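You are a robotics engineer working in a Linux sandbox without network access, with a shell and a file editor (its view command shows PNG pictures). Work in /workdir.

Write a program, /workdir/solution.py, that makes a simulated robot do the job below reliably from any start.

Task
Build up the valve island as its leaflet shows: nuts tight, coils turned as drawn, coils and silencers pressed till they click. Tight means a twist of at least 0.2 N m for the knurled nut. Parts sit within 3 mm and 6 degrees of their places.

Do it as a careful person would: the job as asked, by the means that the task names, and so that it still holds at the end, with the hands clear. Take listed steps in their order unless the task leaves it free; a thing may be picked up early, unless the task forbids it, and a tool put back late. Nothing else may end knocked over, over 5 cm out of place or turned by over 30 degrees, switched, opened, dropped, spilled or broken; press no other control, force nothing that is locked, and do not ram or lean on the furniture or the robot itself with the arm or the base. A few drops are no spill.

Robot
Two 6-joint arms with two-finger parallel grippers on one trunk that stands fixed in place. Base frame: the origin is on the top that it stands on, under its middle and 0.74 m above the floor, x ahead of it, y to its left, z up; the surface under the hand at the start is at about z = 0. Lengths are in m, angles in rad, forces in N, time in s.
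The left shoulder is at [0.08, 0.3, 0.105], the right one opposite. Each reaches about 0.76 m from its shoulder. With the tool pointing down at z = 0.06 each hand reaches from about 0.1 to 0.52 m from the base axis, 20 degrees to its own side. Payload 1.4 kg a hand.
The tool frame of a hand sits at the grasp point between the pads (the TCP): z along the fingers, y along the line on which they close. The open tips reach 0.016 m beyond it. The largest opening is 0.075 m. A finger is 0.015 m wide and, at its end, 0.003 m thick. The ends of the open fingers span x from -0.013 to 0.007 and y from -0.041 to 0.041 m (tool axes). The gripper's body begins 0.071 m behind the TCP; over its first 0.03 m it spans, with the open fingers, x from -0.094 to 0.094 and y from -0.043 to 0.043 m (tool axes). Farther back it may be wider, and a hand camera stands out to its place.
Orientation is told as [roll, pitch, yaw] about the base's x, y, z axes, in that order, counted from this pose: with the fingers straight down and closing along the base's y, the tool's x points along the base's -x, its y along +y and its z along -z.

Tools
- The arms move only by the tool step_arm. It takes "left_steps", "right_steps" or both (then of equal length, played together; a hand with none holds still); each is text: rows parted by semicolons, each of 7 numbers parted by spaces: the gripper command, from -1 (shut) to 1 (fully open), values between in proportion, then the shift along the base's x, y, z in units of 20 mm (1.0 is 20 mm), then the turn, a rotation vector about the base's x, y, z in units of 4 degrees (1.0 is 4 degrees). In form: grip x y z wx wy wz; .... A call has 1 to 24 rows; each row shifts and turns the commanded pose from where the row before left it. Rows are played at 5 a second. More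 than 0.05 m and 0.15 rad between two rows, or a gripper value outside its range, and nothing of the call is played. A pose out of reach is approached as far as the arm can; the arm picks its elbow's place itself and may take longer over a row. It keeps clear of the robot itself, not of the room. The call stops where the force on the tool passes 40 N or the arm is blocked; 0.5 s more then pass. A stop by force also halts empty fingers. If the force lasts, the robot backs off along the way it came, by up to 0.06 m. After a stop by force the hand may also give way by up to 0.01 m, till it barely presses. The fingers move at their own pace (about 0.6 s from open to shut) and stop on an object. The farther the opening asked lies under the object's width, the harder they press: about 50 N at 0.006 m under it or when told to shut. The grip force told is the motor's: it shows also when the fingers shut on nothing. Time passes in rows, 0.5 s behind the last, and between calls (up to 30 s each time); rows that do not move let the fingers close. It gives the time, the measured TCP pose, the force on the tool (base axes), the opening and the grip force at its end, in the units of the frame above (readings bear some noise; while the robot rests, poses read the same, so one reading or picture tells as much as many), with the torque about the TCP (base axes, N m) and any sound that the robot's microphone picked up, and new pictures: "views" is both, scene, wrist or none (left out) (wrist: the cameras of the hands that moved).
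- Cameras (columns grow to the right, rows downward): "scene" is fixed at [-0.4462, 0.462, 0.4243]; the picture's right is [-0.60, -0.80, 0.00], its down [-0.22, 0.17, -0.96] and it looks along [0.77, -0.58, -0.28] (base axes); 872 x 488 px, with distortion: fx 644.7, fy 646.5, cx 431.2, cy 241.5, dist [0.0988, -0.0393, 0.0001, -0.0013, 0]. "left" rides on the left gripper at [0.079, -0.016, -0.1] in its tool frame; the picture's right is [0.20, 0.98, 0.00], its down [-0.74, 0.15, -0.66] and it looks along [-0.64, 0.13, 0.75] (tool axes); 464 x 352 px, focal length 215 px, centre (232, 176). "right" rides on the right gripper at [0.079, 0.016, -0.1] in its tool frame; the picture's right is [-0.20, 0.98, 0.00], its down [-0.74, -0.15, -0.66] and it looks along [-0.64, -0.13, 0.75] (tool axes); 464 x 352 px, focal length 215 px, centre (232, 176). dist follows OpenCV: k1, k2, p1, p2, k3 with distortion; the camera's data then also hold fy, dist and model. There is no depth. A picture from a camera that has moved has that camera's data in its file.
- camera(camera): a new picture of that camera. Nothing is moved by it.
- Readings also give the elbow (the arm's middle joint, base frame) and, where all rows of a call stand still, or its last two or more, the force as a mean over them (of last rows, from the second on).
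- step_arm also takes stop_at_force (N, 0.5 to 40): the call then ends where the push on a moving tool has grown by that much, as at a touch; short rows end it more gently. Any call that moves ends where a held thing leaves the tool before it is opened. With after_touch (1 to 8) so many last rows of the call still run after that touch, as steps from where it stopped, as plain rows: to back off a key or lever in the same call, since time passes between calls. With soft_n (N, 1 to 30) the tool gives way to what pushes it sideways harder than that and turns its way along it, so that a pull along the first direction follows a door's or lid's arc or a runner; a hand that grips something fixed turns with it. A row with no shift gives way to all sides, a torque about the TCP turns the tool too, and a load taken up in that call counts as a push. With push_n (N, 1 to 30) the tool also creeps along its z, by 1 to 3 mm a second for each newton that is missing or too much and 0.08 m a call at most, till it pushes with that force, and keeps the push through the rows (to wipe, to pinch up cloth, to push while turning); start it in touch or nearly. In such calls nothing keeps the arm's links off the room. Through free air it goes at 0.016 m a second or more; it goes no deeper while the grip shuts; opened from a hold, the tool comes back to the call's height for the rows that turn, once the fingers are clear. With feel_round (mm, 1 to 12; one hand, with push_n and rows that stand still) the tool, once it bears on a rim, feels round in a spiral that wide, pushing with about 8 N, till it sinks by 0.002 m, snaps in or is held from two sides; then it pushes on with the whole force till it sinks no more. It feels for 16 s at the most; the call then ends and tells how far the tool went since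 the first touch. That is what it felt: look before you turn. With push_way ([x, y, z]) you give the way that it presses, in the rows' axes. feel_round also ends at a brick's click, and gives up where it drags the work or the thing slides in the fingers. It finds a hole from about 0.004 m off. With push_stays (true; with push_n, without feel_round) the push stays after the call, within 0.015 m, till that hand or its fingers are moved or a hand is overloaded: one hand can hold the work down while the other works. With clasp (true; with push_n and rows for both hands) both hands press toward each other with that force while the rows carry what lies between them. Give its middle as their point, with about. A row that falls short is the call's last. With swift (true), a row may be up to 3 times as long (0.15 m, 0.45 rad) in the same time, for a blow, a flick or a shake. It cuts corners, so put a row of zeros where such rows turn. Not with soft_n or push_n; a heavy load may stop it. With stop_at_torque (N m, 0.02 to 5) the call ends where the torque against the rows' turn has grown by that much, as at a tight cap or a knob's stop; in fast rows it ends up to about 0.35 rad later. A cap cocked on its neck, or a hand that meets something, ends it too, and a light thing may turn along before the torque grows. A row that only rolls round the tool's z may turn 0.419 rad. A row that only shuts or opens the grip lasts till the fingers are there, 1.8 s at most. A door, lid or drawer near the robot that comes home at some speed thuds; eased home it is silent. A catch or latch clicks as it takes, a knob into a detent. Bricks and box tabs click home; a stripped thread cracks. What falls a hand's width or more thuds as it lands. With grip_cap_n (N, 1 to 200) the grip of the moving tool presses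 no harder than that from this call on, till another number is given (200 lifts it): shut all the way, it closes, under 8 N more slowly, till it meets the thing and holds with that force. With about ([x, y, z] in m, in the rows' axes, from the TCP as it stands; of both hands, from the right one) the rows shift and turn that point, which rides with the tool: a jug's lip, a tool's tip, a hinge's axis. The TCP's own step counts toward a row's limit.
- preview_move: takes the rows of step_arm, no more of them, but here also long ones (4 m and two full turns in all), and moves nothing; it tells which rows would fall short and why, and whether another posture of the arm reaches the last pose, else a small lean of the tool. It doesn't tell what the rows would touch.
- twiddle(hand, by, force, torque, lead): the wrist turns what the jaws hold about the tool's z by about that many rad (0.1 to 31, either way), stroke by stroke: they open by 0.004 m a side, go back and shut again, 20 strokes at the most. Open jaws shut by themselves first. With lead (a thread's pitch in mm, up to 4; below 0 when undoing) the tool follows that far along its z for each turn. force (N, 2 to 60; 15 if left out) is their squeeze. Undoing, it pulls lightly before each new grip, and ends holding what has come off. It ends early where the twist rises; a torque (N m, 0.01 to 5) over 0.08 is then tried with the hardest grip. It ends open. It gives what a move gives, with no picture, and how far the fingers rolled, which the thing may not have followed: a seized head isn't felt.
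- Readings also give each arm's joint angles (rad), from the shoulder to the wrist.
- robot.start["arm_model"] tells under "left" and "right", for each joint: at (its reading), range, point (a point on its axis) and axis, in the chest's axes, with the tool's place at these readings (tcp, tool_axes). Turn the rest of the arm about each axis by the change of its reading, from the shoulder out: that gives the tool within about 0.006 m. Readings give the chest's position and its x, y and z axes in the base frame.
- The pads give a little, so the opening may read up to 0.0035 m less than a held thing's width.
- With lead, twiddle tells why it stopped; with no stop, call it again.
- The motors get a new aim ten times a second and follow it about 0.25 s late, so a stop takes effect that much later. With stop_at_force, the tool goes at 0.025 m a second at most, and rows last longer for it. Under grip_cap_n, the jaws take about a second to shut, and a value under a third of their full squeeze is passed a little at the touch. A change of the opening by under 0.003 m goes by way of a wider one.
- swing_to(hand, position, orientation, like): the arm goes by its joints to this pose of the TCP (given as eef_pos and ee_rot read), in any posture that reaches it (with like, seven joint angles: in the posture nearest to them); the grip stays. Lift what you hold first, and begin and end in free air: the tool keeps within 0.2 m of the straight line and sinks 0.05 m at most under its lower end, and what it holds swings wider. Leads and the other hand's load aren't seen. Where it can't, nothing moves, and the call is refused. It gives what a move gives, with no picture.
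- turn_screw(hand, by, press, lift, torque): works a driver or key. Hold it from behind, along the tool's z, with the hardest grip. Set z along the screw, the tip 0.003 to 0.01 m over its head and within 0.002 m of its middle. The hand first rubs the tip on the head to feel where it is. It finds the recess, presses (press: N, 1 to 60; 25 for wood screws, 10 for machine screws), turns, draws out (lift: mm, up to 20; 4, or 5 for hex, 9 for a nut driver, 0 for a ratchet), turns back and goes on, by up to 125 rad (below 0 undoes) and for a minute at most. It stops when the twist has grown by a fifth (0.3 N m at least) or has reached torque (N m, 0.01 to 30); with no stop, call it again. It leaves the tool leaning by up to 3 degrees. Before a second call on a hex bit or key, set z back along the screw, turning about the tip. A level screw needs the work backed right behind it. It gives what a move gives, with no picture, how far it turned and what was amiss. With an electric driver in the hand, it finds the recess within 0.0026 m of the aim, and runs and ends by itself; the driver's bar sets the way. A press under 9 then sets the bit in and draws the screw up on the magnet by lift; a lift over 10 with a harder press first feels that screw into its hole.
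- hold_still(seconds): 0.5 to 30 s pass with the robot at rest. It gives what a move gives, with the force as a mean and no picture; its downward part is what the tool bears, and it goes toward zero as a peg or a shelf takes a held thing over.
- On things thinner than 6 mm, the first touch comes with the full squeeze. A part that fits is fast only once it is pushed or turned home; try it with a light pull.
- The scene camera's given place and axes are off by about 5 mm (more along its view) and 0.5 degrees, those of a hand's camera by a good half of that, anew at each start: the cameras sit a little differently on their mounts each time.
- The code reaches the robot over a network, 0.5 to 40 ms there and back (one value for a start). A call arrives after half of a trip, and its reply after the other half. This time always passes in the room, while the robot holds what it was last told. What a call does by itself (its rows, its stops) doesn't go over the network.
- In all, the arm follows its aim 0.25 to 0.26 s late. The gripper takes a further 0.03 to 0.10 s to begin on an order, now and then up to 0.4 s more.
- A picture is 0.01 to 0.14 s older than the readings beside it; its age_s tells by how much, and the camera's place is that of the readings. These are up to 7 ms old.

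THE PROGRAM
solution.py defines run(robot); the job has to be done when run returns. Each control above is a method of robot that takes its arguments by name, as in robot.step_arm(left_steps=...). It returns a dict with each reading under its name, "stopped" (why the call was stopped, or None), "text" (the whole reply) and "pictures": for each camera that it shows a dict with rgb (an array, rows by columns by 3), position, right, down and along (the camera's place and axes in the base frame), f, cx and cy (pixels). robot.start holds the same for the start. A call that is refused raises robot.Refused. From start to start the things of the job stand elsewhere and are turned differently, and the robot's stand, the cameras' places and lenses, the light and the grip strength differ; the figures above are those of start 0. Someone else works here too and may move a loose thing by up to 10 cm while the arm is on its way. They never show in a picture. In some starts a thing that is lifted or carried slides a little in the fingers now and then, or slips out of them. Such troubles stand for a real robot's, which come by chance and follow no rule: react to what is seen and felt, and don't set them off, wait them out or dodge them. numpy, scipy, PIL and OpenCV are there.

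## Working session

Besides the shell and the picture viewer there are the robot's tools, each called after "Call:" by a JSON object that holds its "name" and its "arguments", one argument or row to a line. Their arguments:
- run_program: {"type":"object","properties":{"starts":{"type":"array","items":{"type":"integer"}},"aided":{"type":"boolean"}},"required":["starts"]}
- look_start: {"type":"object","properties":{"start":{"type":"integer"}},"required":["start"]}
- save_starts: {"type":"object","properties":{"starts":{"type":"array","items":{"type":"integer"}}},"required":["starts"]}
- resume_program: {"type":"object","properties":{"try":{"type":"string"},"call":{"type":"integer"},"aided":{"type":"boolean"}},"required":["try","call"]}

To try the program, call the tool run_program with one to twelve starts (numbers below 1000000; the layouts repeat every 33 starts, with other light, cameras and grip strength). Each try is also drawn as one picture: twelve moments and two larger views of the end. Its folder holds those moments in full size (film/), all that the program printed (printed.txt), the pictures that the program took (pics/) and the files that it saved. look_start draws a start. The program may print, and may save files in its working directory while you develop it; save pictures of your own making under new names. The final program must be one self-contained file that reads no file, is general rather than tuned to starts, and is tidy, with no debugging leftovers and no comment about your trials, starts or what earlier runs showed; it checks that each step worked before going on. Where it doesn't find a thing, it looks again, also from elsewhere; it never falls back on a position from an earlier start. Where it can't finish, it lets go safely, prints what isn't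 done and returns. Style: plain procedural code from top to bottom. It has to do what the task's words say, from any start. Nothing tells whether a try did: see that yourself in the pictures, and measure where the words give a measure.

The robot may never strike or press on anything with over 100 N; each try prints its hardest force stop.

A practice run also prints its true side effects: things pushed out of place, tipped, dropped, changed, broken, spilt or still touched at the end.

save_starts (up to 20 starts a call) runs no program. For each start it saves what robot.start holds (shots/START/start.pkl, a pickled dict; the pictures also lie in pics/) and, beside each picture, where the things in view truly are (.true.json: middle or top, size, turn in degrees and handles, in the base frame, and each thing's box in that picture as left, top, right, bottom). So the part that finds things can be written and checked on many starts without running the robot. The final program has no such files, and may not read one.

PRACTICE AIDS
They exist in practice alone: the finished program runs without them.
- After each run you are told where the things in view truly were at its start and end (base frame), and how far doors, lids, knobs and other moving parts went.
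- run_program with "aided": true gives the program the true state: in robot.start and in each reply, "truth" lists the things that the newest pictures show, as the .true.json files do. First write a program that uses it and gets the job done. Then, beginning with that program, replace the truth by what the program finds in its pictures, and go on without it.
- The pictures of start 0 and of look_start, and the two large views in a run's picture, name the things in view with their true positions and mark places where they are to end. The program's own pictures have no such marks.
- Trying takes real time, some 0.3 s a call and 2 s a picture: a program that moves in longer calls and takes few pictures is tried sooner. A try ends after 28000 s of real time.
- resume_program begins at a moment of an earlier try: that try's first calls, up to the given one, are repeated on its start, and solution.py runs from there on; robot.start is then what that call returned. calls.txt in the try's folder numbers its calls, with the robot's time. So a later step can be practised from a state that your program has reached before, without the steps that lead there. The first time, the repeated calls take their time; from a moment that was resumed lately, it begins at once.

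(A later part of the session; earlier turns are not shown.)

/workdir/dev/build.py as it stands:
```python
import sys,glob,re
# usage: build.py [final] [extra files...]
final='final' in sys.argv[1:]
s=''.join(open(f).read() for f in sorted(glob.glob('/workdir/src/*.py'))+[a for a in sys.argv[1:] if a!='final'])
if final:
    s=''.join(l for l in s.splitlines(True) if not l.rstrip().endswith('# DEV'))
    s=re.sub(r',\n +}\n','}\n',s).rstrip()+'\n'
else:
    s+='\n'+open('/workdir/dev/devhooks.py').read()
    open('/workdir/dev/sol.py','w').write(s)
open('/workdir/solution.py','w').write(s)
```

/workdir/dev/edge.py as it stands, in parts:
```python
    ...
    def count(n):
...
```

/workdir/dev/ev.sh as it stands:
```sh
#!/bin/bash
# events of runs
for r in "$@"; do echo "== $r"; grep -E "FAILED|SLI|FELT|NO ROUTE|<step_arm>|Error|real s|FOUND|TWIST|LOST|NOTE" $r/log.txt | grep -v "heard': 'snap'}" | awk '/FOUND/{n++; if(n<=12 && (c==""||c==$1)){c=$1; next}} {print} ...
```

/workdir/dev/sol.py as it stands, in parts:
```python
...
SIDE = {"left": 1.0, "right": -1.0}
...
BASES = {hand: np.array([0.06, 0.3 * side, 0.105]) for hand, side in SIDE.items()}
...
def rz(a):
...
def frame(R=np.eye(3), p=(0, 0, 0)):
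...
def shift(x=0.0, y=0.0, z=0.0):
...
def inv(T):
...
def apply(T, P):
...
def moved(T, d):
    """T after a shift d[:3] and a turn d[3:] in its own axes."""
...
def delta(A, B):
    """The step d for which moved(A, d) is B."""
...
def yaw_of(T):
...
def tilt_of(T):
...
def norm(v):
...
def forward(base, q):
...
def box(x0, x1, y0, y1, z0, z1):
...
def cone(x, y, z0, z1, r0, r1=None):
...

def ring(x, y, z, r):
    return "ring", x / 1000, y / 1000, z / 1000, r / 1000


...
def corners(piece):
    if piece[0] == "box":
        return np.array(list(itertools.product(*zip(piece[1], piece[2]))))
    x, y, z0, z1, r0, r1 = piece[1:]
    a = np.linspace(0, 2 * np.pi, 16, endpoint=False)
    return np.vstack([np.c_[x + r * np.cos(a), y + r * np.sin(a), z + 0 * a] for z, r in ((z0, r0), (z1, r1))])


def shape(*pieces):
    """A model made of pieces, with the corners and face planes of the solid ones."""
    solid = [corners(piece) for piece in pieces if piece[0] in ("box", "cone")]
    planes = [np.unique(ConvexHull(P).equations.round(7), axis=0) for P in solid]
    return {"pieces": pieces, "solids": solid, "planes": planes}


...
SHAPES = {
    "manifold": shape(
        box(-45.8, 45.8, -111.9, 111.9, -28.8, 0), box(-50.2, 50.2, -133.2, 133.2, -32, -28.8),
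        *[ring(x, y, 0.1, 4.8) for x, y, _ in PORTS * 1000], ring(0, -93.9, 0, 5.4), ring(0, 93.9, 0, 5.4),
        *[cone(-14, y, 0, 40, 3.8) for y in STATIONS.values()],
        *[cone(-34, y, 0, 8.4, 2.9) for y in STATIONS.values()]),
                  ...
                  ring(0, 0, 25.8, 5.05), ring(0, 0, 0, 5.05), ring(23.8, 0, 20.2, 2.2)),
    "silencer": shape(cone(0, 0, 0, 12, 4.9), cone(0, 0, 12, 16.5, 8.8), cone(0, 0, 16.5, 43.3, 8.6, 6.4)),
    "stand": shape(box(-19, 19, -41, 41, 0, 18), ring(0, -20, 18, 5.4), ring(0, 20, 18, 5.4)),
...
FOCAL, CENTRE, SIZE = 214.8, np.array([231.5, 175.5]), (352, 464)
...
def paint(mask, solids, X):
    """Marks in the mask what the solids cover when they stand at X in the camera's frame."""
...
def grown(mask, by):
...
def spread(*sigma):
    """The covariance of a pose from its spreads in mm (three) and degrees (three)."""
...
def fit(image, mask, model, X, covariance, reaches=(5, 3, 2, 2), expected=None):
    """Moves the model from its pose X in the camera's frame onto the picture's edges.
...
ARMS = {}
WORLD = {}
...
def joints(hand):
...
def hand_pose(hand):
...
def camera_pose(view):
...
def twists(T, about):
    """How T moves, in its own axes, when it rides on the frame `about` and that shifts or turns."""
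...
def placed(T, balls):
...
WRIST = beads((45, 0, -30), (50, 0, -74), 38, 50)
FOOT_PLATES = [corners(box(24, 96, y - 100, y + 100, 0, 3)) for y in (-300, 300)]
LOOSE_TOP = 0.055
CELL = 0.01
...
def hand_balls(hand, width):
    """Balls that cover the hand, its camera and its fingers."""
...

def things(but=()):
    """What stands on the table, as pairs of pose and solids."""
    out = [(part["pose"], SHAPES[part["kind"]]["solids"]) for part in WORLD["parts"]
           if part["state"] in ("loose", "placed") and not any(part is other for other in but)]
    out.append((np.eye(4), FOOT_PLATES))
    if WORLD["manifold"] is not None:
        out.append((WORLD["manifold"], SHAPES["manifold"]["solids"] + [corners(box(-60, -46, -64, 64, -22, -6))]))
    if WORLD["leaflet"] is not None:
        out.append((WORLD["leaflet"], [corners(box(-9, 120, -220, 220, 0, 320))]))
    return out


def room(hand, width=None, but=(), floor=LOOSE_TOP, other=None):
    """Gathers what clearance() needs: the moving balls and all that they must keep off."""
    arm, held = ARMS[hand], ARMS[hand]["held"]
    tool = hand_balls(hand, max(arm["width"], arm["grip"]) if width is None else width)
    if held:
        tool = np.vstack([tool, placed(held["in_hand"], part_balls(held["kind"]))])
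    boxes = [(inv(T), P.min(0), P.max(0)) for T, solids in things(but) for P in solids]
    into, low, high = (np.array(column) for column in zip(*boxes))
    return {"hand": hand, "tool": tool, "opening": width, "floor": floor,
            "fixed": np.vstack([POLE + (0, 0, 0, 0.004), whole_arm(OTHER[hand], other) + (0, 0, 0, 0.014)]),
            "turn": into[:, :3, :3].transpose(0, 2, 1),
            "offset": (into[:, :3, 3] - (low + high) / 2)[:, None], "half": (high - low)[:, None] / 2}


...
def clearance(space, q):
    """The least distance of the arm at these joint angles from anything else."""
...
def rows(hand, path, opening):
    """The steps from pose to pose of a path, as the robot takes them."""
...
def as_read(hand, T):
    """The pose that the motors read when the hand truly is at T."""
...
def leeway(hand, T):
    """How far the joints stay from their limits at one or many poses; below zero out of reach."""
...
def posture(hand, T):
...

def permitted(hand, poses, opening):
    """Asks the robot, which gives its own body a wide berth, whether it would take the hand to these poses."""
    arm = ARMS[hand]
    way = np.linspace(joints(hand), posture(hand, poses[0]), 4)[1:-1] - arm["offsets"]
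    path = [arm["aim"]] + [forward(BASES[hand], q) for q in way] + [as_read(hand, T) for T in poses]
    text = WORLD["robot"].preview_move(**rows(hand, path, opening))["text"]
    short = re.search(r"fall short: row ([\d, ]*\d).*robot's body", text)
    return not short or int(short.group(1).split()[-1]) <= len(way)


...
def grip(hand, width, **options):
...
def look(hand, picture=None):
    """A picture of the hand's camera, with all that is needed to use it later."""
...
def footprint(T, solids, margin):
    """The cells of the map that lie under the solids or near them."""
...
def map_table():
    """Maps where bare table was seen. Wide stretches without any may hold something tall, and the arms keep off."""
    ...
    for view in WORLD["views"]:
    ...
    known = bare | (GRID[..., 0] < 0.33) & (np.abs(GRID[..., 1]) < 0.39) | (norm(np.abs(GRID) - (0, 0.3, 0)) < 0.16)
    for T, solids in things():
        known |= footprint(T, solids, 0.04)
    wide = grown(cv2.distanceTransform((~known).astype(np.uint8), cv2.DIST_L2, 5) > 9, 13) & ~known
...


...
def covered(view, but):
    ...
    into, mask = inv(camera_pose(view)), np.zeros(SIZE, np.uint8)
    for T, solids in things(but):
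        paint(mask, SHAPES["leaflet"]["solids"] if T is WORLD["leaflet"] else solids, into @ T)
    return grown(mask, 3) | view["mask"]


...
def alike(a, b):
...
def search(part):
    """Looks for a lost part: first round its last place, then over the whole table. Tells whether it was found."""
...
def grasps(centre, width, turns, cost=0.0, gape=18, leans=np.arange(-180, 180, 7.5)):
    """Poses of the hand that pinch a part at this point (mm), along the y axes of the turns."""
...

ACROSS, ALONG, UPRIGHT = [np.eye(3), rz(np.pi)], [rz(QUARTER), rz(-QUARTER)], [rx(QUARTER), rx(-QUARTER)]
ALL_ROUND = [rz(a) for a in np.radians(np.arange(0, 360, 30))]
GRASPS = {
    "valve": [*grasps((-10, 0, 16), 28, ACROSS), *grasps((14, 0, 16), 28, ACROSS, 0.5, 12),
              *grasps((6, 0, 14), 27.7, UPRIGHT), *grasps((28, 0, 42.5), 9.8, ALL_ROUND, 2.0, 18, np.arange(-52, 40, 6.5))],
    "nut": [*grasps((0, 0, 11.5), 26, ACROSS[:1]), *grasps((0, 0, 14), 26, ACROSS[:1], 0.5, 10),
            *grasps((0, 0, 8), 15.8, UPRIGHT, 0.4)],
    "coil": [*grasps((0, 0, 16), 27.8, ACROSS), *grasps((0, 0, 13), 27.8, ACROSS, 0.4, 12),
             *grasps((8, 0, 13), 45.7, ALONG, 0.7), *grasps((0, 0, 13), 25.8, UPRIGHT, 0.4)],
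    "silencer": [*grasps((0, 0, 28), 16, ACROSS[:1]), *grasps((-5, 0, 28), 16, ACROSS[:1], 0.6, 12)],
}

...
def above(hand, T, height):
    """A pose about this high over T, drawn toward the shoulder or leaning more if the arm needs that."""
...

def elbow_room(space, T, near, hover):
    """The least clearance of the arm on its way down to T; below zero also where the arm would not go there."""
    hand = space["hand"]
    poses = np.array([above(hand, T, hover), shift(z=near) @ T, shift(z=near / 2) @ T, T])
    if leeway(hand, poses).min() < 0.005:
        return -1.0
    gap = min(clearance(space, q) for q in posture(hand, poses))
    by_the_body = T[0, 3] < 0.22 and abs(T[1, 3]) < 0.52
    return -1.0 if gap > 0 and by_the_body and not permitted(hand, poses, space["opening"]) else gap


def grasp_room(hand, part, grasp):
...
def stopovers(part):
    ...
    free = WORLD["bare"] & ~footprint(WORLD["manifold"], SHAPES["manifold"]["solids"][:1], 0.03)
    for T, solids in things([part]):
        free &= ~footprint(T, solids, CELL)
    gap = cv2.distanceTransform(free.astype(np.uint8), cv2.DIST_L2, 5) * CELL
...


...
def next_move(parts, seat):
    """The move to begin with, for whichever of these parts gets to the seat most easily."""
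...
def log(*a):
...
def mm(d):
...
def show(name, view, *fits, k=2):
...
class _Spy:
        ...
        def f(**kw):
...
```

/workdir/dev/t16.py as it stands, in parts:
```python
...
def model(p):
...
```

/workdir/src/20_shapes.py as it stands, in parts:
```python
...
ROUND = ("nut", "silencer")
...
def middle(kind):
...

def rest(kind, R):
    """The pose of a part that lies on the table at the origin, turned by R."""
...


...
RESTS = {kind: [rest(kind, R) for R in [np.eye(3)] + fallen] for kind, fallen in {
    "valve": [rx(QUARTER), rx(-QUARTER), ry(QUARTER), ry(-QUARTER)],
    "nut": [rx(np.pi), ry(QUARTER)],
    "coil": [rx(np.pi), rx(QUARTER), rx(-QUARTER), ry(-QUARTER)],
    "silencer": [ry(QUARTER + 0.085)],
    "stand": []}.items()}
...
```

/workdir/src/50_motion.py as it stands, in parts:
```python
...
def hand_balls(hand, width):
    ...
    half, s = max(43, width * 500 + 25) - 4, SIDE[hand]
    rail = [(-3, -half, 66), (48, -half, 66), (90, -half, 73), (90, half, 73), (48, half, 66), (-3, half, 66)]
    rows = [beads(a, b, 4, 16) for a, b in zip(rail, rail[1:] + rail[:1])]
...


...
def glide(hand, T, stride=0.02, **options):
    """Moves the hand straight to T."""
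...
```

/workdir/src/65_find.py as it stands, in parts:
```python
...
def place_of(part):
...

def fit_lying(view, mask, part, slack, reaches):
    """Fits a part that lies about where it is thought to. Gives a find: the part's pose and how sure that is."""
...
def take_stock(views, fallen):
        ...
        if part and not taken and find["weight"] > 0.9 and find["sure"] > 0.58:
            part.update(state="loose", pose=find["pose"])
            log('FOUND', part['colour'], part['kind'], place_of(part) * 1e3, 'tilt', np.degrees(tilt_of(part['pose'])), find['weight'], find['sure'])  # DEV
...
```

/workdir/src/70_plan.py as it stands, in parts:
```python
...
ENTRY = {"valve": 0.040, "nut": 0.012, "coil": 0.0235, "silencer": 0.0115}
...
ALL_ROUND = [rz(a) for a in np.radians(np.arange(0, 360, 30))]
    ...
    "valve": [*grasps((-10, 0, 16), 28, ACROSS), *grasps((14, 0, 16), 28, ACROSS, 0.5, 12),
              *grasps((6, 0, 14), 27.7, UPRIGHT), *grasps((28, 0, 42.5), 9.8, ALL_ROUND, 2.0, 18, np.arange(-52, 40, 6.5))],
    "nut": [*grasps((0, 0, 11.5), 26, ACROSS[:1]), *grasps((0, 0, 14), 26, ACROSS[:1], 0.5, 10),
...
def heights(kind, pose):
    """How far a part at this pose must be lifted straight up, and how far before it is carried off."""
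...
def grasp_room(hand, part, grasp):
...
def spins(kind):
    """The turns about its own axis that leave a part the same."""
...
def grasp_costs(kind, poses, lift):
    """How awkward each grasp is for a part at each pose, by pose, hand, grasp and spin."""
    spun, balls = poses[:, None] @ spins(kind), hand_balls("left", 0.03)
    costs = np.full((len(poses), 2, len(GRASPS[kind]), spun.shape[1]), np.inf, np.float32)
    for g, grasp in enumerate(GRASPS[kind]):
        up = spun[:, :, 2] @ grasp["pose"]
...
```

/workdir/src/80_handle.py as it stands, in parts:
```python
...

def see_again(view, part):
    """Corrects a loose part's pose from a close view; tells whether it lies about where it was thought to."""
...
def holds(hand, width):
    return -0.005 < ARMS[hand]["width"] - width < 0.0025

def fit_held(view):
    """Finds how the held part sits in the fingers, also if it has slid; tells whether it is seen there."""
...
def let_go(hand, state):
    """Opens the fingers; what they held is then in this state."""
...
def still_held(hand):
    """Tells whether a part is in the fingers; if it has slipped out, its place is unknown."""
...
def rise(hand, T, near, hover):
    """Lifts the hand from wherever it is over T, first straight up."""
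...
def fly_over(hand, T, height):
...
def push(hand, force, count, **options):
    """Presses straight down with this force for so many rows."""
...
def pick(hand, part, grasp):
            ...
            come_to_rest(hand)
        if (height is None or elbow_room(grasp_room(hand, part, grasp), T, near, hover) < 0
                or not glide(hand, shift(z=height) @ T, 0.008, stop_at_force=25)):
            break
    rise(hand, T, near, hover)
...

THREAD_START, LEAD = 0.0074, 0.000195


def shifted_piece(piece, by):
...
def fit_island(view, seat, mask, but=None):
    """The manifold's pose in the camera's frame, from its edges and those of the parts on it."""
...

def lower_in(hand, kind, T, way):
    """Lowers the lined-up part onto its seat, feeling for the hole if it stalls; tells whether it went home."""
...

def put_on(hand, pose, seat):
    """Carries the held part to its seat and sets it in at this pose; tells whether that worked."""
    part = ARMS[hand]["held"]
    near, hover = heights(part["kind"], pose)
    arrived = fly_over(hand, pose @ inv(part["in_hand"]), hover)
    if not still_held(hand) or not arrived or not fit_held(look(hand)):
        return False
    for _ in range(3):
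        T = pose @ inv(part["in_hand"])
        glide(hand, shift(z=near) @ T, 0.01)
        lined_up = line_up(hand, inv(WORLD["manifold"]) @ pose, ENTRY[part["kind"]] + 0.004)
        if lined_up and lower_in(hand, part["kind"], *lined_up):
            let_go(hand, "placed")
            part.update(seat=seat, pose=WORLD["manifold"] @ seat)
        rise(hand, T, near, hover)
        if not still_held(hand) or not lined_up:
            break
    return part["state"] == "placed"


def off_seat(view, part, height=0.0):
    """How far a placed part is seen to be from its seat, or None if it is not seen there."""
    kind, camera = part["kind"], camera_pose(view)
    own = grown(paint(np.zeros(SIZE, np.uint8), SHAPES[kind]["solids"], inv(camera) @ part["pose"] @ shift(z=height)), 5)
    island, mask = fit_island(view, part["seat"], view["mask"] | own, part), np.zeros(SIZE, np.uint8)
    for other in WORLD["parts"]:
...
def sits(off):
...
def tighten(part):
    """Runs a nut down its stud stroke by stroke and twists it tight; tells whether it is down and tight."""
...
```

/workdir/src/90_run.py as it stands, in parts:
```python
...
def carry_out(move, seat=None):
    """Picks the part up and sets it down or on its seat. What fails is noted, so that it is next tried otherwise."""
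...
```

```bash
cd /workdir && cp -r src /tmp/src_v1 && cat > /tmp/ed.py <<'E'
import sys
def sub(f,a,b,n=1):
    p='/workdir/src/'+f;s=open(p).read()
    assert s.count(a)>=1,(f,a)
    assert n!=1 or s.count(a)==1,(f,a,s.count(a))
    open(p,'w').write(s.replace(a,b))
def func(f,name,new):
    import re
    p='/workdir/src/'+f;s=open(p).read()
    m=re.search(r'^def %s\(.*?(?=\n\n\n|\Z)'%name,s,re.S|re.M);assert m,name
    t=s[:m.start()]+new.strip('\n')+s[m.end():] if new.strip() else s[:m.start()]+s[m.end()+3:]
    open(p,'w').write(t if t.endswith('\n') else t+'\n')
E
cp /tmp/ed.py dev/ed.py; cd dev; python3 - <<'E'
from ed import *
# shapes
sub('20_shapes.py','''def ring(x, y, z, r):''','''def hexagon(z0, z1, r):
    """Its turn isn't known, so it hides other edges but has none of its own."""
    return ("hexagon",) + cone(0, 0, z0, z1, r)[1:]


def ring(x, y, z, r):''')
sub('20_shapes.py','''piece[0] in ("box", "cone")]''','''piece[0] in ("box", "cone", "hexagon")]''')
sub('20_shapes.py','''shape(cone(0, 0, 0, 12, 4.9), cone(0, 0, 12, 16.5, 8.8), cone(0, 0, 16.5, 43.3, 8.6, 6.4)),''',
 '''shape(cone(0, 0, 0, 12, 4.9), hexagon(12, 17, 9.4), cone(0, 0, 17, 42.1, 8.65, 6.45),
                      cone(0, 0, 42.1, 43.8, 6.45, 5.0)),''')
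sub('30_fit.py','''        else:
            x, y, z0, z1, r0, r1 = piece[1:]''','''        elif piece[0] == "cone":
            x, y, z0, z1, r0, r1 = piece[1:]''')
# things as models
sub('50_motion.py','''FOOT_PLATES = [corners(box(24, 96, y - 100, y + 100, 0, 3)) for y in (-300, 300)]''',
'''FOOT_PLATES = shape(*[box(24, 96, y - 100, y + 100, 0, 3) for y in (-300, 300)])
FITTINGS = shape(box(-60, -46, -64, 64, -22, -6))
LEAFLET_STAND = shape(box(-9, 120, -220, 220, 0, 320))''')
func('50_motion.py','things','''
def things(but=()):
    """What stands on the table, as pairs of pose and model."""
    out = [(part["pose"], SHAPES[part["kind"]]) for part in WORLD["parts"]
           if part["state"] in ("loose", "placed") and not any(part is other for other in but)]
    out += [(np.eye(4), FOOT_PLATES), (WORLD["manifold"], SHAPES["manifold"]), (WORLD["manifold"], FITTINGS),
            (WORLD["leaflet"], LEAFLET_STAND)]
    return [(T, model) for T, model in out if T is not None]
''')
sub('50_motion.py','for T, solids in things(but) for P in solids]','for T, model in things(but) for P in model["solids"]]')
func('50_motion.py','permitted','''
def berth(hand, poses, opening):
    """The robot keeps well off its own body. Asks it how much room it has to spare at these poses."""
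    arm = ARMS[hand]
    if abs(arm["grip"] - opening) > 0.001:
        grip(hand, opening)
    way = np.linspace(joints(hand), posture(hand, poses[0]), 4)[1:-1] - arm["offsets"]
    beside = [shift(x, y) @ poses[-1] for by in (0.004, 0.009) for x, y in ((by, 0), (0, by), (-by, 0), (0, -by))]
    path = [arm["aim"]] + [forward(BASES[hand], q) for q in way] + [as_read(hand, T) for T in [*poses, *beside]]
    text = WORLD["robot"].preview_move(**rows(hand, path, opening))["text"]
    short = re.search(r"fall short: row ([\\d, ]*\\d).*robot's body", text)
    spare = [1.0] * len(way) + [-1.0] * len(poses) + [0.0042] * 4 + [0.0065] * 4
    return min(spare[int(row) - 1] for row in short.group(1).split(",")) if short else 1.0
''')
sub('60_look.py','''    for T, solids in things():
        known |= footprint(T, solids, 0.04)''','''    for T, model in things():
        known |= footprint(T, model["solids"], 0.04)''')
sub('65_find.py','''    for T, solids in things(but):
        paint(mask, SHAPES["leaflet"]["solids"] if T is WORLD["leaflet"] else solids, into @ T)''','''    for T, model in things(but):
        paint(mask, (SHAPES["leaflet"] if model is LEAFLET_STAND else model)["solids"], into @ T)''')
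sub('70_plan.py','''    for T, solids in things([part]):
        free &= ~footprint(T, solids, CELL)''','''    for T, model in things([part]):
        free &= ~footprint(T, model["solids"], CELL)''')
func('70_plan.py','elbow_room','''
def elbow_room(space, T, near, hover):
    """The least clearance of the arm on its way down to T; below zero also where the arm would not go there."""
    hand = space["hand"]
    poses = np.array([above(hand, T, hover), shift(z=near) @ T, shift(z=near / 2) @ T, T])
    if leeway(hand, poses).min() < 0.005:
        return -1.0
    gap = min(clearance(space, q) for q in posture(hand, poses))
    by_the_body = T[0, 3] < 0.21 and abs(T[1, 3]) < 0.52
    return min(gap, berth(hand, poses, space["opening"])) if gap > 0.004 and by_the_body else gap
''')
sub('70_plan.py','''GRASPS = {
    "valve": [*grasps((-10, 0, 16), 28, ACROSS), *grasps((14, 0, 16), 28, ACROSS, 0.5, 12),
              *grasps((6, 0, 14), 27.7, UPRIGHT),''','''GRASPS = {kind: [grasp for grasp in options if spares_part(kind, grasp)] for kind, options in {
    "valve": [*grasps((-10, 0, 16), 28, ACROSS), *grasps((14, 0, 16), 28, ACROSS, 0.5, 12),
              *grasps((2, 0, 14), 27.7, UPRIGHT),''')
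sub('70_plan.py','''    "silencer": [*grasps((0, 0, 28), 16, ACROSS[:1]), *grasps((-5, 0, 28), 16, ACROSS[:1], 0.6, 12)],
}''','''    "silencer": [*grasps((0, 0, 29), 16, ACROSS[:1]), *grasps((-5, 0, 28), 16, ACROSS[:1], 0.6, 12)],
}.items()}''')
sub('70_plan.py','''ACROSS, ALONG, UPRIGHT =''','''def spares_part(kind, grasp):
    """Whether the hand, as it closes, meets the part with nothing but its pads."""
    balls = placed(grasp["pose"], np.vstack([hand_balls(hand, width) for hand in SIDE
                                             for width in (grasp["width"] + 0.009, grasp["opening"])]))
    return all(((balls[:, :3] @ E[:, :3].T + E[:, 3]).max(1) - balls[:, 3]).min() > 0.004
               for E in SHAPES[kind]["planes"])


ACROSS, ALONG, UPRIGHT =''')
E
python3 build.py; python3 - <<'E'
from sol import *
import collections
for k,G in GRASPS.items():
    D=collections.defaultdict(int)
    for g in G: D[(g['width'],g['opening'],tuple(g['pose'][:3,1].round(1)+0))]+=1
    print(k,len(G),[(a[0],a[1],n) for a,n in D.items()])
E
grep -E "MOVE|FAILED|FOUND|again|<step|down" ../runs/014_start7/log.txt | cut -c1-190 | sed -n '20,75p'
```

```text
valve 358 [(0.028, 0.046, 48), (0.028, 0.046, 48), (0.028, 0.04, 48), (0.028, 0.04, 48), (0.0277, 0.045700000000000005, 35), (0.0277, 0.045700000000000005, 35), (0.009800000000000001, 0.027800000000000002, 8), (0.009800000000000001, 0.027800000000000002, 8), (0.009800000000000001, 0.027800000000000002, 8), (0.009800000000000001, 0.027800000000000002, 8), (0.009800000000000001, 0.027800000000000002, 8), (0.009800000000000001, 0.027800000000000002, 8), (0.009800000000000001, 0.027800000000000002, 8), (0.009800000000000001, 0.027800000000000002, 8), (0.009800000000000001, 0.027800000000000002, 8), (0.009800000000000001, 0.027800000000000002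, 8), (0.009800000000000001, 0.027800000000000002, 8), (0.009800000000000001, 0.027800000000000002, 8)]
nut 192 [(0.026, 0.044, 48), (0.026, 0.036, 48), (0.0158, 0.0338, 48), (0.0158, 0.0338, 48)]
coil 384 [(0.027800000000000002, 0.0458, 48), (0.027800000000000002, 0.0458, 48), (0.027800000000000002, 0.039799999999999995, 48), (0.027800000000000002, 0.039799999999999995, 48), (0.045700000000000005, 0.0637, 48), (0.045700000000000005, 0.0637, 48), (0.0258, 0.0438, 48), (0.0258, 0.0438, 48)]
silencer 31 [(0.016, 0.034, 15), (0.016, 0.028, 16)]
[119]   again valve [-0.  -0.3 -0.1  0.2 -0.4 -0.2] sure 0.9446 like 0.9072 seen 1
[123]    <step_arm> {'stopped': 'stopped in row 24 (left hand): the held thing left the tool; the commanded pose is now the measured one', 'heard': 'thud'}
[124]   PUT FAILED
[128] FOUND blue valve [162.96 479.    14.17] tilt 89.81 5.413 0.9728
[130] MOVE valve left cost 11.33 last False from [162.96 479.    14.17] to [290.  30.   0.] w 0.0278 lean 44.31
[133]   again valve [-2.8  0.6  4.5  0.2 -0.1 -0. ] sure 0.7576 like 0.7051 seen 0.7895
[136]   again valve [ 0.3  0.3  0.6  0.3 -0.1 -0.1] sure 0.9078 like 0.7097 seen 0.9035
[138]    <step_arm> {'stopped': "stopped in row 4 (left hand): the force on the tool changed by as much as was asked; the commanded pose now lies on the row's line, as far along as the tool 
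[140]   PICK FAILED
[146] MOVE valve left cost 11.53 last False from [157.51 477.27  13.47] to [140. 490.   0.] w 0.0278 lean -50.37
[149]   again valve [ 0.3 -0.1 -1.9  0.   0.6 -0. ] sure 0.9073 like 0.8518 seen 1
[152]   again valve [ 0.2 -0.7  0.4  0.1 -0.3 -0.2] sure 0.7727 like 0.8208 seen 0.6
[155]   again valve [ 0.   0.3 -0.6  0.  -0.1  0. ] sure 0.355 like 0.849 seen 0.2604
[157]   PICK FAILED
[162] FOUND blue valve [158.98 478.4   14.67] tilt 90.05 5.499 0.9457
[166] MOVE valve left cost 12.35 last False from [158.98 478.4   14.67] to [230. -10.   0.] w 0.0278 lean 44.55
[168]   again valve [-1.8  0.6  0.2  0.2 -0.  -0.1] sure 0.7836 like 0.7019 seen 0.8182
[171]   again valve [ 0.   0.6  0.6  0.3  0.1 -0.1] sure 0.8916 like 0.7175 seen 0.8943
[173]    <step_arm> {'stopped': "stopped in row 4 (left hand): the force on the tool changed by as much as was asked; the commanded pose now lies on the row's line, as far along as the tool 
[175]   PICK FAILED
[184] MOVE valve left cost 12.57 last False from [157.91 476.82  13.66] to [160. 470.   0.] w 0.0278 lean -50.52
[187]   again valve [ 0.4 -0.1 -1.7  0.1  0.6 -0. ] sure 0.8824 like 0.8529 seen 0.9951
[190]   again valve [ 0.5 -0.3  0.7  0.1 -0.4 -0.2] sure 0.7987 like 0.8203 seen 0.6
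[193]   again valve [ 7.5  0.4 -3.2  0.  -0.4 -0. ] sure 0.3442 like 0.7823 seen 0.3072
[195]   PICK FAILED
[199] FOUND blue valve [158.05 477.88  13.4 ] tilt 90.35 9.127 0.9309
[205] MOVE valve left cost 13.37 last False from [158.05 477.88  13.4 ] to [250.   0.   0.] w 0.0278 lean 44.85
[207]   again valve [-0.6 -0.3  0.1  0.2  0.1 -0. ] sure 0.807 like 0.7033 seen 0.8182
[210]   again valve [-0.8  0.3 -0.8  0.4  0.3 -0.1] sure 0.8517 like 0.7133 seen 0.9048
[212]    <step_arm> {'stopped': "stopped in row 4 (left hand): the force on the tool changed by as much as was asked; the commanded pose now lies on the row's line, as far along as the tool 
[214]   PICK FAILED
[226] MOVE valve left cost 13.46 last False from [158.62 476.57  13.68] to [222.32 467.67  14.  ] w 0.0457 lean -0.325
[228]   again valve [ 2.4 -0.7 -0.7  0.1 -0.  -0.2] sure 0.9936 like 0.7124 seen 1
[231]   again valve [ 0.3  0.   0.   0.  -0.  -0. ] sure 0.9918 like 0.664 seen 0.9275
[234]   again valve [-0.2 -0.3 -0.7  0.   0.2 -0.1] sure 0.9816 like 0.7246 seen 0.9097
[242]   down [0.  0.5 0.1 0.4 0.1 0. ] [ 0.7 -0.1  4.9]
[247] MOVE valve left cost 11.34 last False from [200. 480.  14.] to [240.   0.   0.] w 0.0278 lean 44.5
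[249]   again valve [-2.3  0.6  1.2  0.2 -0.1 -0. ] sure 0.8059 like 0.7097 seen 0.8134
[252]   again valve [ 0.2  0.5  1.1  0.3 -0.3 -0. ] sure 0.8756 like 0.7383 seen 0.8933
[255]   again valve [-2.2  1.3 -1.7  0.2  0.2  0. ] sure 0.8911 like 0.7464 seen 0.9466
[258]   again valve [-0.6 -0.2 -0.6  0.1 -0.  -0.1] sure 0.8952 like 0.7463 seen 0.9466
[260]   PICK FAILED
[269] MOVE valve left cost 13.51 last False from [197.6  475.67  12.16] to [262.92 -11.07  14.  ] w 0.0457 lean -0.1066
[271]   again valve [ 5.2 -0.9  0.9  0.2 -0.2 -0.1] sure 0.9857 like 0.7444 seen 0.9767
[274]   again valve [ 0.5 -0.5  1.2  0.1 -0.2  0.1] sure 0.9751 like 0.7637 seen 0.9198
[277]   again valve [-0.3 -0.8 -0.9 -0.1  0.4 -0.1] sure 0.9485 like 0.7777 seen 0.9128
[286]   down [ 1.5  0.4  2.4  0.1 -0.4  0.1] [-0.4  2.   4. ]
[289] MOVE valve right cost 11.36 last False from [280. -30.  14.] to [240.  20.   0.] w 0.0278 lean 44.5
[293]   again valve [ 5.9  2.7 -5.3 -0.  -0.7 -0. ] sure 0.6845 like 0.6745 seen 0.959
[295]   again valve [-0.5  1.5 -0.5 -0.2 -0.2 -0.1] sure 0.8117 like 0.7128 seen 0.9738
[297]   again valve [ 0.2  0.7 -0.6 -0.2 -0.  -0.2] sure 0.8694 like 0.7241 seen 0.9608
[299]   again valve [ 1.5  1.3 -0.9 -0.1 -0.  -0.2] sure 0.8327 like 0.729 seen 0.9608
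[301]   PICK FAILED
```

```bash
cd /workdir && grep -E "^\[(25[5-9]|26[01]|29[7-9]|30[0-2])\]" runs/014_start7/log.txt | cut -c1-200; python3 dev/mont.py /tmp/m.png 3 0.6 runs/014_start7/v0258_again.jpg runs/014_start7/v0299_again.jpg runs/014_start7/v0155_again.jpg
```

```text
[255]   again valve [-2.2  1.3 -1.7  0.2  0.2  0. ] sure 0.8911 like 0.7464 seen 0.9466
[256]    <preview_move> {'every row is in reach': ''}
[257] play left 1 {'stop_at_force': 25} lag [-7.3  0.1  6.5 -0.5  1.1  0.4] F [-5.8  6.8 19.7] T [ 0.8   2.07 -0.47] w 0.0274 0
[258]   again valve [-0.6 -0.2 -0.6  0.1 -0.  -0.1] sure 0.8952 like 0.7463 seen 0.9466
[259] play left 3 {} lag [ 4.6 -0.6 -3.6  0.1 -0.4 -0.3] F [-0.3  0.3 -1.1] T [-0.01 -0.01 -0.02] w 0.0277 0.1
[260] play left 3 {} lag [ 2.8  0.3 -1.2  0.  -0.3 -0.1] F [ 0.1 -0.1 -1. ] T [ 0.02 -0.01  0.03] w 0.0277 0.1
[260]   PICK FAILED
[261]    <preview_move> {'every row is in reach': ''}
[297]   again valve [ 0.2  0.7 -0.6 -0.2 -0.  -0.2] sure 0.8694 like 0.7241 seen 0.9608
[298] play right 1 {'stop_at_force': 25} lag [-5.8 -0.6  5.4 -0.2  0.7 -1. ] F [ 2.6 -5.9 23.5] T [-1.78 -2.12 -0.42] w 0.0271 0.1
[299]   again valve [ 1.5  1.3 -0.9 -0.1 -0.  -0.2] sure 0.8327 like 0.729 seen 0.9608
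[300] play right 3 {} lag [ 6.2  1.5 -6.1  0.4 -0.4  0.7] F [-1.  -0.5 -1.5] T [ 0.06 -0.01 -0.04] w 0.0274 0
[301] play right 3 {} lag [ 3.2 -0.2 -3.6  0.  -0.3  0.4] F [ 0.6 -0.5 -1.1] T [0.04 0.01 0.  ] w 0.0274 0
[301]   PICK FAILED
[302] play right 21 {} lag [ 0.6  0.8 -1.1 -0.1 -0.4 -0.3] F [-0.1  0.8 -1.5] T [ 0.03 -0.03 -0.01] w 0.0274 0
[302] real s 244.5 cpu 41.52
```

View /tmp/m.png

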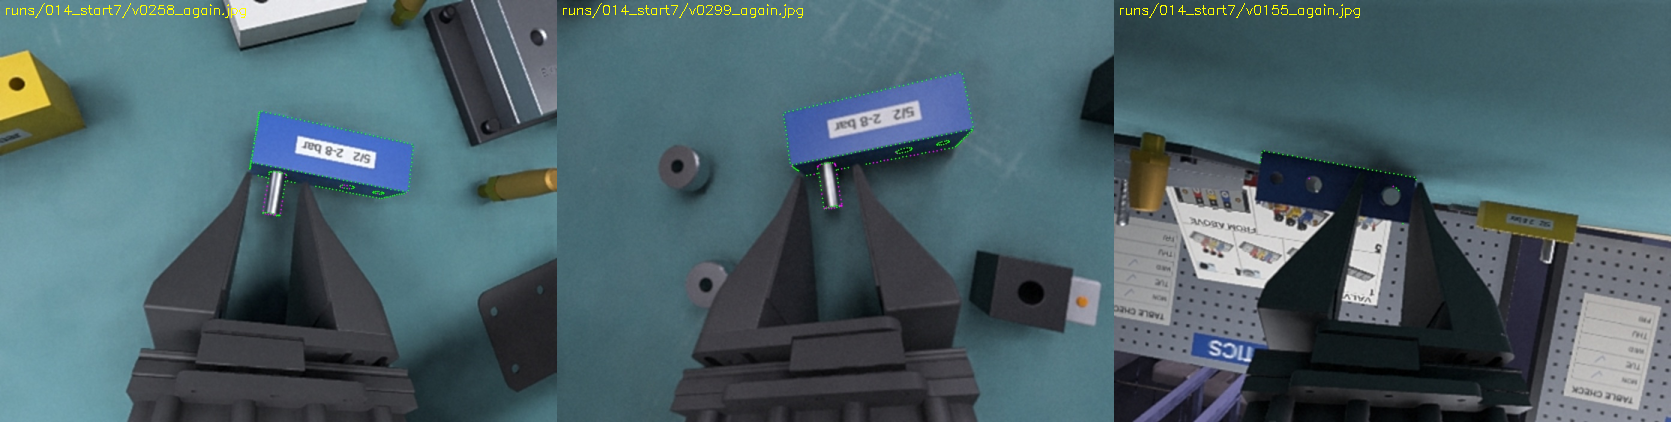

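```bash
cd /workdir/dev && python3 - <<'E'
from ed import *
sub('50_motion.py','''rail = [(-3, -half, 66), (48, -half, 66), (90, -half, 73), (90, half, 73), (48, half, 66), (-3, half, 66)]''',
 '''rail = [(-3, -half, 66), (92, -half, 66), (92, half, 66), (-3, half, 66)]''')
sub('70_plan.py','''.min() > 0.004
               for E''','''.min() > 0.003
               for E''')
sub('70_plan.py','''*grasps((28, 0, 42.5), 9.8, ALL_ROUND, 2.0, 18, np.arange(-52, 40, 6.5))],''','''
              *grasps((28, 0, 42.5), 9.8, ALL_ROUND, 2.0, 18, (-52, -49, -45, -38, -20, -5))],''')
sub('70_plan.py','''UPRIGHT), 
''','''UPRIGHT),
''')
sub('70_plan.py','''    spun, balls = poses[:, None] @ spins(kind), hand_balls("left", 0.03)
''','''    spun, balls = poses[:, None] @ spins(kind), hand_balls("left", 0.03)
    balls[:, 3] += 0.004 * (balls[:, 2] > 0.04)
''')
sub('65_find.py','''def fit_lying(''','''def settled(kind, pose):
    """The nearest pose in which the part rests flat on the table, or None if it is far from any."""
    for lying in (lying @ spin for lying in RESTS[kind] for spin in spins(kind)):
        flat = pose @ inv(lying)
        if tilt_of(flat) < 0.1 and abs(flat[2, 3]) < 0.007:
            return frame(rz(yaw_of(flat)), apply(pose, middle(kind)) * (1, 1, 0)) @ lying
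    return None


def fit_lying(''')
sub('65_find.py','''part.update(state="loose", pose=find["pose"])''','''part.update(state="loose", pose=find["pose"])''')
func('80_handle.py','see_again','''
def among_things(part):
    """The part's model, with the things round it as further solids that can hide its edges."""
    model, place = SHAPES[part["kind"]], np.r_[middle(part["kind"]), 1]
    planes = [E @ inv(T) @ part["pose"] for T, other in things([part]) for E in other["planes"]]
    return dict(model, planes=model["planes"] + [E for E in planes if (E @ place).max() < 0.12])


def see_again(view, part):
    """Corrects a loose part's pose from a close view; tells whether it lies about where it was thought to."""
    kind, camera, model = part["kind"], camera_pose(view), among_things(part)
    flat = settled(kind, part["pose"])
    expected, rock = (part["pose"], 3.0) if flat is None else (flat, 0.5)
    lever = twists(expected, shift(*place_of(part)))
    covariance = lever @ spread(8, 8, 1.0, rock, rock, 10) @ lever.T
    starts = [(0, 0, (4, 3, 2, 2))] + [(x, y, (7, 5, 3, 2, 2)) for x in (-0.006, 0, 0.006) for y in (-0.006, 0, 0.006)]
    found = max((fit(view["image"], view["mask"], model, inv(camera) @ shift(x, y) @ part["pose"], covariance, reaches,
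                     inv(camera) @ expected) for x, y, reaches in starts), key=lambda f: f["score"])
    log('  again', kind, mm(delta(part['pose'], camera @ found['pose'])), 'dz', (camera @ found['pose'] - expected)[2, 3] * 1e3, 'score', found['score'], 'seen', found['seen']); show('again', view, found)  # DEV
    if found["score"] < 0.55 or found["count"] < 25:
        return False
    part["pose"] = moved(part["pose"], delta(part["pose"], camera @ found["pose"]) * telling(kind))
    return True
''')
sub('20_shapes.py','''def rest(kind, R):''','''def telling(kind):
    """Which of a step's six numbers make a difference to a part."""
    return np.array([1, 1, 1, 1, 1, kind not in ROUND])


def rest(kind, R):''')
sub('80_handle.py','''        if (height is None or elbow_room(grasp_room(hand, part, grasp), T, near, hover) < 0
                or not glide(hand, shift(z=height) @ T, 0.008, stop_at_force=25)):
            break''','''        if height is None or leeway(hand, T) < 0 or clearance(grasp_room(hand, part, grasp), posture(hand, T)) < 0:
            break
        if not glide(hand, shift(z=height) @ T, 0.008, stop_at_force=18):
            break''')
func('80_handle.py','line_up','''
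def sight_seat(hand, seat):
    """Where the hand's camera sees the seat, and with it how the part is held; None if the part isn't seen."""
    arm, part, view = ARMS[hand], ARMS[hand]["held"], look(hand)
    if not fit_held(view):
        return None
    figure = paint(np.zeros(SIZE, np.uint8), SHAPES[part["kind"]]["solids"], inv(arm["mount"]) @ part["in_hand"])
    return camera_pose(view) @ fit_island(view, seat, view["mask"] | grown(figure, 3)) @ seat


def line_up(hand, seat, gaps):
    """Steers the held part by eye down through these gaps over its stud, pin or hole.

    Gives the pose that the hand must be sent to for the seat and the way still to go; None if the part is gone.
    """
    arm, part = ARMS[hand], ARMS[hand]["held"]
    goal, lag = sight_seat(hand, seat), np.zeros(6)
    for gap in gaps if goal is not None else ():
        T = goal @ inv(part["in_hand"])
        over = shift(z=ENTRY[part["kind"]] + gap) @ T
        glide(hand, moved(over, lag), 0.01)
        seen = sight_seat(hand, seat) if still_held(hand) else None
        if seen is None:
            break
        lag = (lag + 0.5 * delta(hand_pose(hand), over)).clip(-MOST_LAG, MOST_LAG)
        goal = moved(goal, 0.6 * delta(goal, seen))
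        off = delta(seen, hand_pose(hand) @ part["in_hand"]) * telling(part["kind"])
        log('  error', mm(off), 'lag', mm(lag))  # DEV
        if gap == gaps[-1] or gap < 0.004 and norm(off[:2]) < 0.0008 and norm(off[3:]) < 0.025:
            return moved(goal @ inv(part["in_hand"]), lag), off[2]
    return None


def learn_from_stall(hand, seat):
    """A part that stands on the rim has a known height, which tells how far from the camera it is held."""
    arm, part, seen = ARMS[hand], ARMS[hand]["held"], sight_seat(hand, seat)
    if seen is not None:
        into, ray = inv(seen) @ hand_pose(hand), (part["in_hand"] - arm["mount"])[:3, 3]
        step = ray * (ENTRY[part["kind"]] - 0.0005 - (into @ part["in_hand"])[2, 3]) / (into[2, :3] @ ray)
        log('  STALL', mm(delta(seen, hand_pose(hand) @ part['in_hand'])), step * 1e3)  # DEV
        if norm(step) < 0.006:
            part["in_hand"] = part["gripped"] = shift(*step) @ part["in_hand"]
''')
sub('80_handle.py','''THREAD_START, LEAD = 0.0074, 0.000195
''','''THREAD_START, LEAD = 0.0074, 0.000195
MOST_LAG = np.array([0.005, 0.005, 0.005, 0.03, 0.03, 0.03])
''')
func('80_handle.py','lower_in','''
def lower_in(hand, kind, T, way, feel):
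    """Lowers the lined-up part onto its seat and presses it home; tells whether it got there."""
    rests_at = THREAD_START if kind == "nut" else 0.0
    WORLD["heard"], home = "", hand_pose(hand)[2, 3] - way + rests_at
    on_rim = max(0.0025, (ENTRY[kind] - rests_at) / 2)

    def short():
        return hand_pose(hand)[2, 3] - home

    glide(hand, shift(z=rests_at) @ T, 0.002, stop_at_force=12)
    log('  lowered', short() * 1e3, WORLD['heard'])  # DEV
    if feel and short() > on_rim and still_held(hand):
        push(hand, 12, 4, feel_round=3)
        log('  FELT', mm(delta(T, hand_pose(hand))), WORLD['heard'])  # DEV
        glide(hand, shift(z=-max(0.0, short())) @ hand_pose(hand), 0.002, stop_at_force=12)
    if short() > on_rim or not still_held(hand):
        return False
    push(hand, {"valve": 8, "nut": 4}.get(kind, 18), 6)
    log('  pushed', short() * 1e3, WORLD['heard'], ARMS[hand]['force'])  # DEV
    return short() < 0.0025 if kind in ("valve", "nut") else "snap" in WORLD["heard"]
''')
func('80_handle.py','put_on','''
def put_on(hand, pose, seat):
    """Carries the held part to its seat and sets it in at this pose; tells whether that worked."""
    part, turned = ARMS[hand]["held"], inv(WORLD["manifold"]) @ pose
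    (near, hover), T = heights(part["kind"], pose), pose @ inv(part["in_hand"])
    arrived = fly_over(hand, T, hover)
    if not still_held(hand) or not arrived:
        return False
    for attempt in range(4):
        lined_up = line_up(hand, turned, (0.008, 0.003, 0.0024, 0.002, 0.0016))
        if not lined_up:
            break
        if lower_in(hand, part["kind"], *lined_up, feel=attempt == 2):
            let_go(hand, "placed")
            part.update(seat=seat, pose=WORLD["manifold"] @ seat)
        if not still_held(hand):
            break
        learn_from_stall(hand, turned)
        rise(hand, T, near - 0.002, near + 0.002)
        if not still_held(hand):
            break
    rise(hand, T, near, hover)
    still_held(hand)
    return part["state"] == "placed"
''')
E
cd .. && python3 dev/build.py && cd dev && python3 - <<'E'
from off import *
import collections,time
for k,G in GRASPS.items():
    if k in('silencer',): print([ (round(np.degrees(np.arctan2(g['pose'][0,2],g['pose'][2,2]))),g['opening']) for g in G])
    print(k,len(G))
E
```

```text
valve 336
nut 192
coil 384
[(-180, 0.034), (-172, 0.034), (-165, 0.034), (-158, 0.034), (-150, 0.034), (-90, 0.034), (-82, 0.034), (-75, 0.034), (-68, 0.034), (-60, 0.034), (-53, 0.034), (-45, 0.034), (-38, 0.034), (-30, 0.034), (-23, 0.034), (-15, 0.034), (-7, 0.034), (0, 0.034), (7, 0.034), (15, 0.034), (23, 0.034), (30, 0.034), (38, 0.034), (45, 0.034), (53, 0.034), (60, 0.034), (68, 0.034), (75, 0.034), (82, 0.034), (90, 0.034), (98, 0.034), (105, 0.034), (112, 0.034), (120, 0.034), (128, 0.034), (135, 0.034), (142, 0.034), (150, 0.034), (158, 0.034), (165, 0.034), (172, 0.034), (-180, 0.028), (-172, 0.028), (-165, 0.028), (-158, 0.028), (-150, 0.028), (-142, 0.028), (-135, 0.028), (-128, 0.028), (-98, 0.028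), (-90, 0.028), (-82, 0.028), (-75, 0.028), (-53, 0.028), (-45, 0.028), (-38, 0.028), (-30, 0.028), (-23, 0.028), (-15, 0.028), (-7, 0.028), (0, 0.028), (7, 0.028), (15, 0.028), (23, 0.028), (30, 0.028), (38, 0.028), (45, 0.028), (53, 0.028), (60, 0.028), (68, 0.028), (75, 0.028), (82, 0.028), (90, 0.028), (98, 0.028), (105, 0.028), (112, 0.028), (120, 0.028), (128, 0.028), (135, 0.028), (142, 0.028), (150, 0.028), (158, 0.028), (165, 0.028), (172, 0.028)]
silencer 84
```

```bash
cd /workdir/dev && python3 - <<'E'
from ed import *
sub('80_handle.py','''- width < 0.0025''','''- width < 0.003''')
func('90_run.py','install','''
def finish(hand, part):
    """Tightens a part that was just put on, if it is a nut, and checks by eye that it sits as drawn."""
    if part["kind"] == "nut":
        done = any(tighten(part) for _ in range(3))
    else:
        part["off"] = off_seat(look(hand), part)
        done = sits(part["off"])
    log('  CHECK', done)  # DEV
    if not done and part["off"] is None:
        part["state"] = "lost"
    elif not done:
        part.update(state="loose", pose=moved(part["pose"], part["off"]))
    return done


def install(step):
    """Brings a part of the step's sort onto its seat; tells whether it sits there."""
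    for _ in range(14):
        parts = [part for part in WORLD["parts"] if alike(part, step) and part["state"] != "placed"]
        for part in parts:
            if part["state"] == "lost":
                search(part)
        move = next_move([part for part in parts if part["state"] == "loose"], step["seat"])
        if move is None:
            log('NOTE no move', step['name'], [(p['state'], p['pose'] is not None and place_of(p) * 1e3) for p in parts])  # DEV
            return False
        if carry_out(move, step["seat"]) and move["last"] and finish(move["hand"], move["part"]):
            return True
    return False
''')
E
cd .. && python3 dev/build.py && sed -i 's/FAILED|SLI/FAILED|STALL|CHECK False|SLI/; s/|TWIST//' dev/ev.sh && sed -i "s/| awk/| grep -v 'torque grew' | awk/" dev/ev.sh && cat dev/ev.sh
```

```text
#!/bin/bash
# events of runs
for r in "$@"; do echo "== $r"; grep -E "FAILED|STALL|CHECK False|SLI|FELT|NO ROUTE|<step_arm>|Error|real s|FOUND|LOST|NOTE" $r/log.txt | grep -v "heard': 'snap'}" | grep -v 'torque grew' | awk '/FOUND/{n++; if(n<=12 && (c==""||c==$1)){c=$1; next}} {print}' | cut -c1-170 | tail -${N:-14}; done
```

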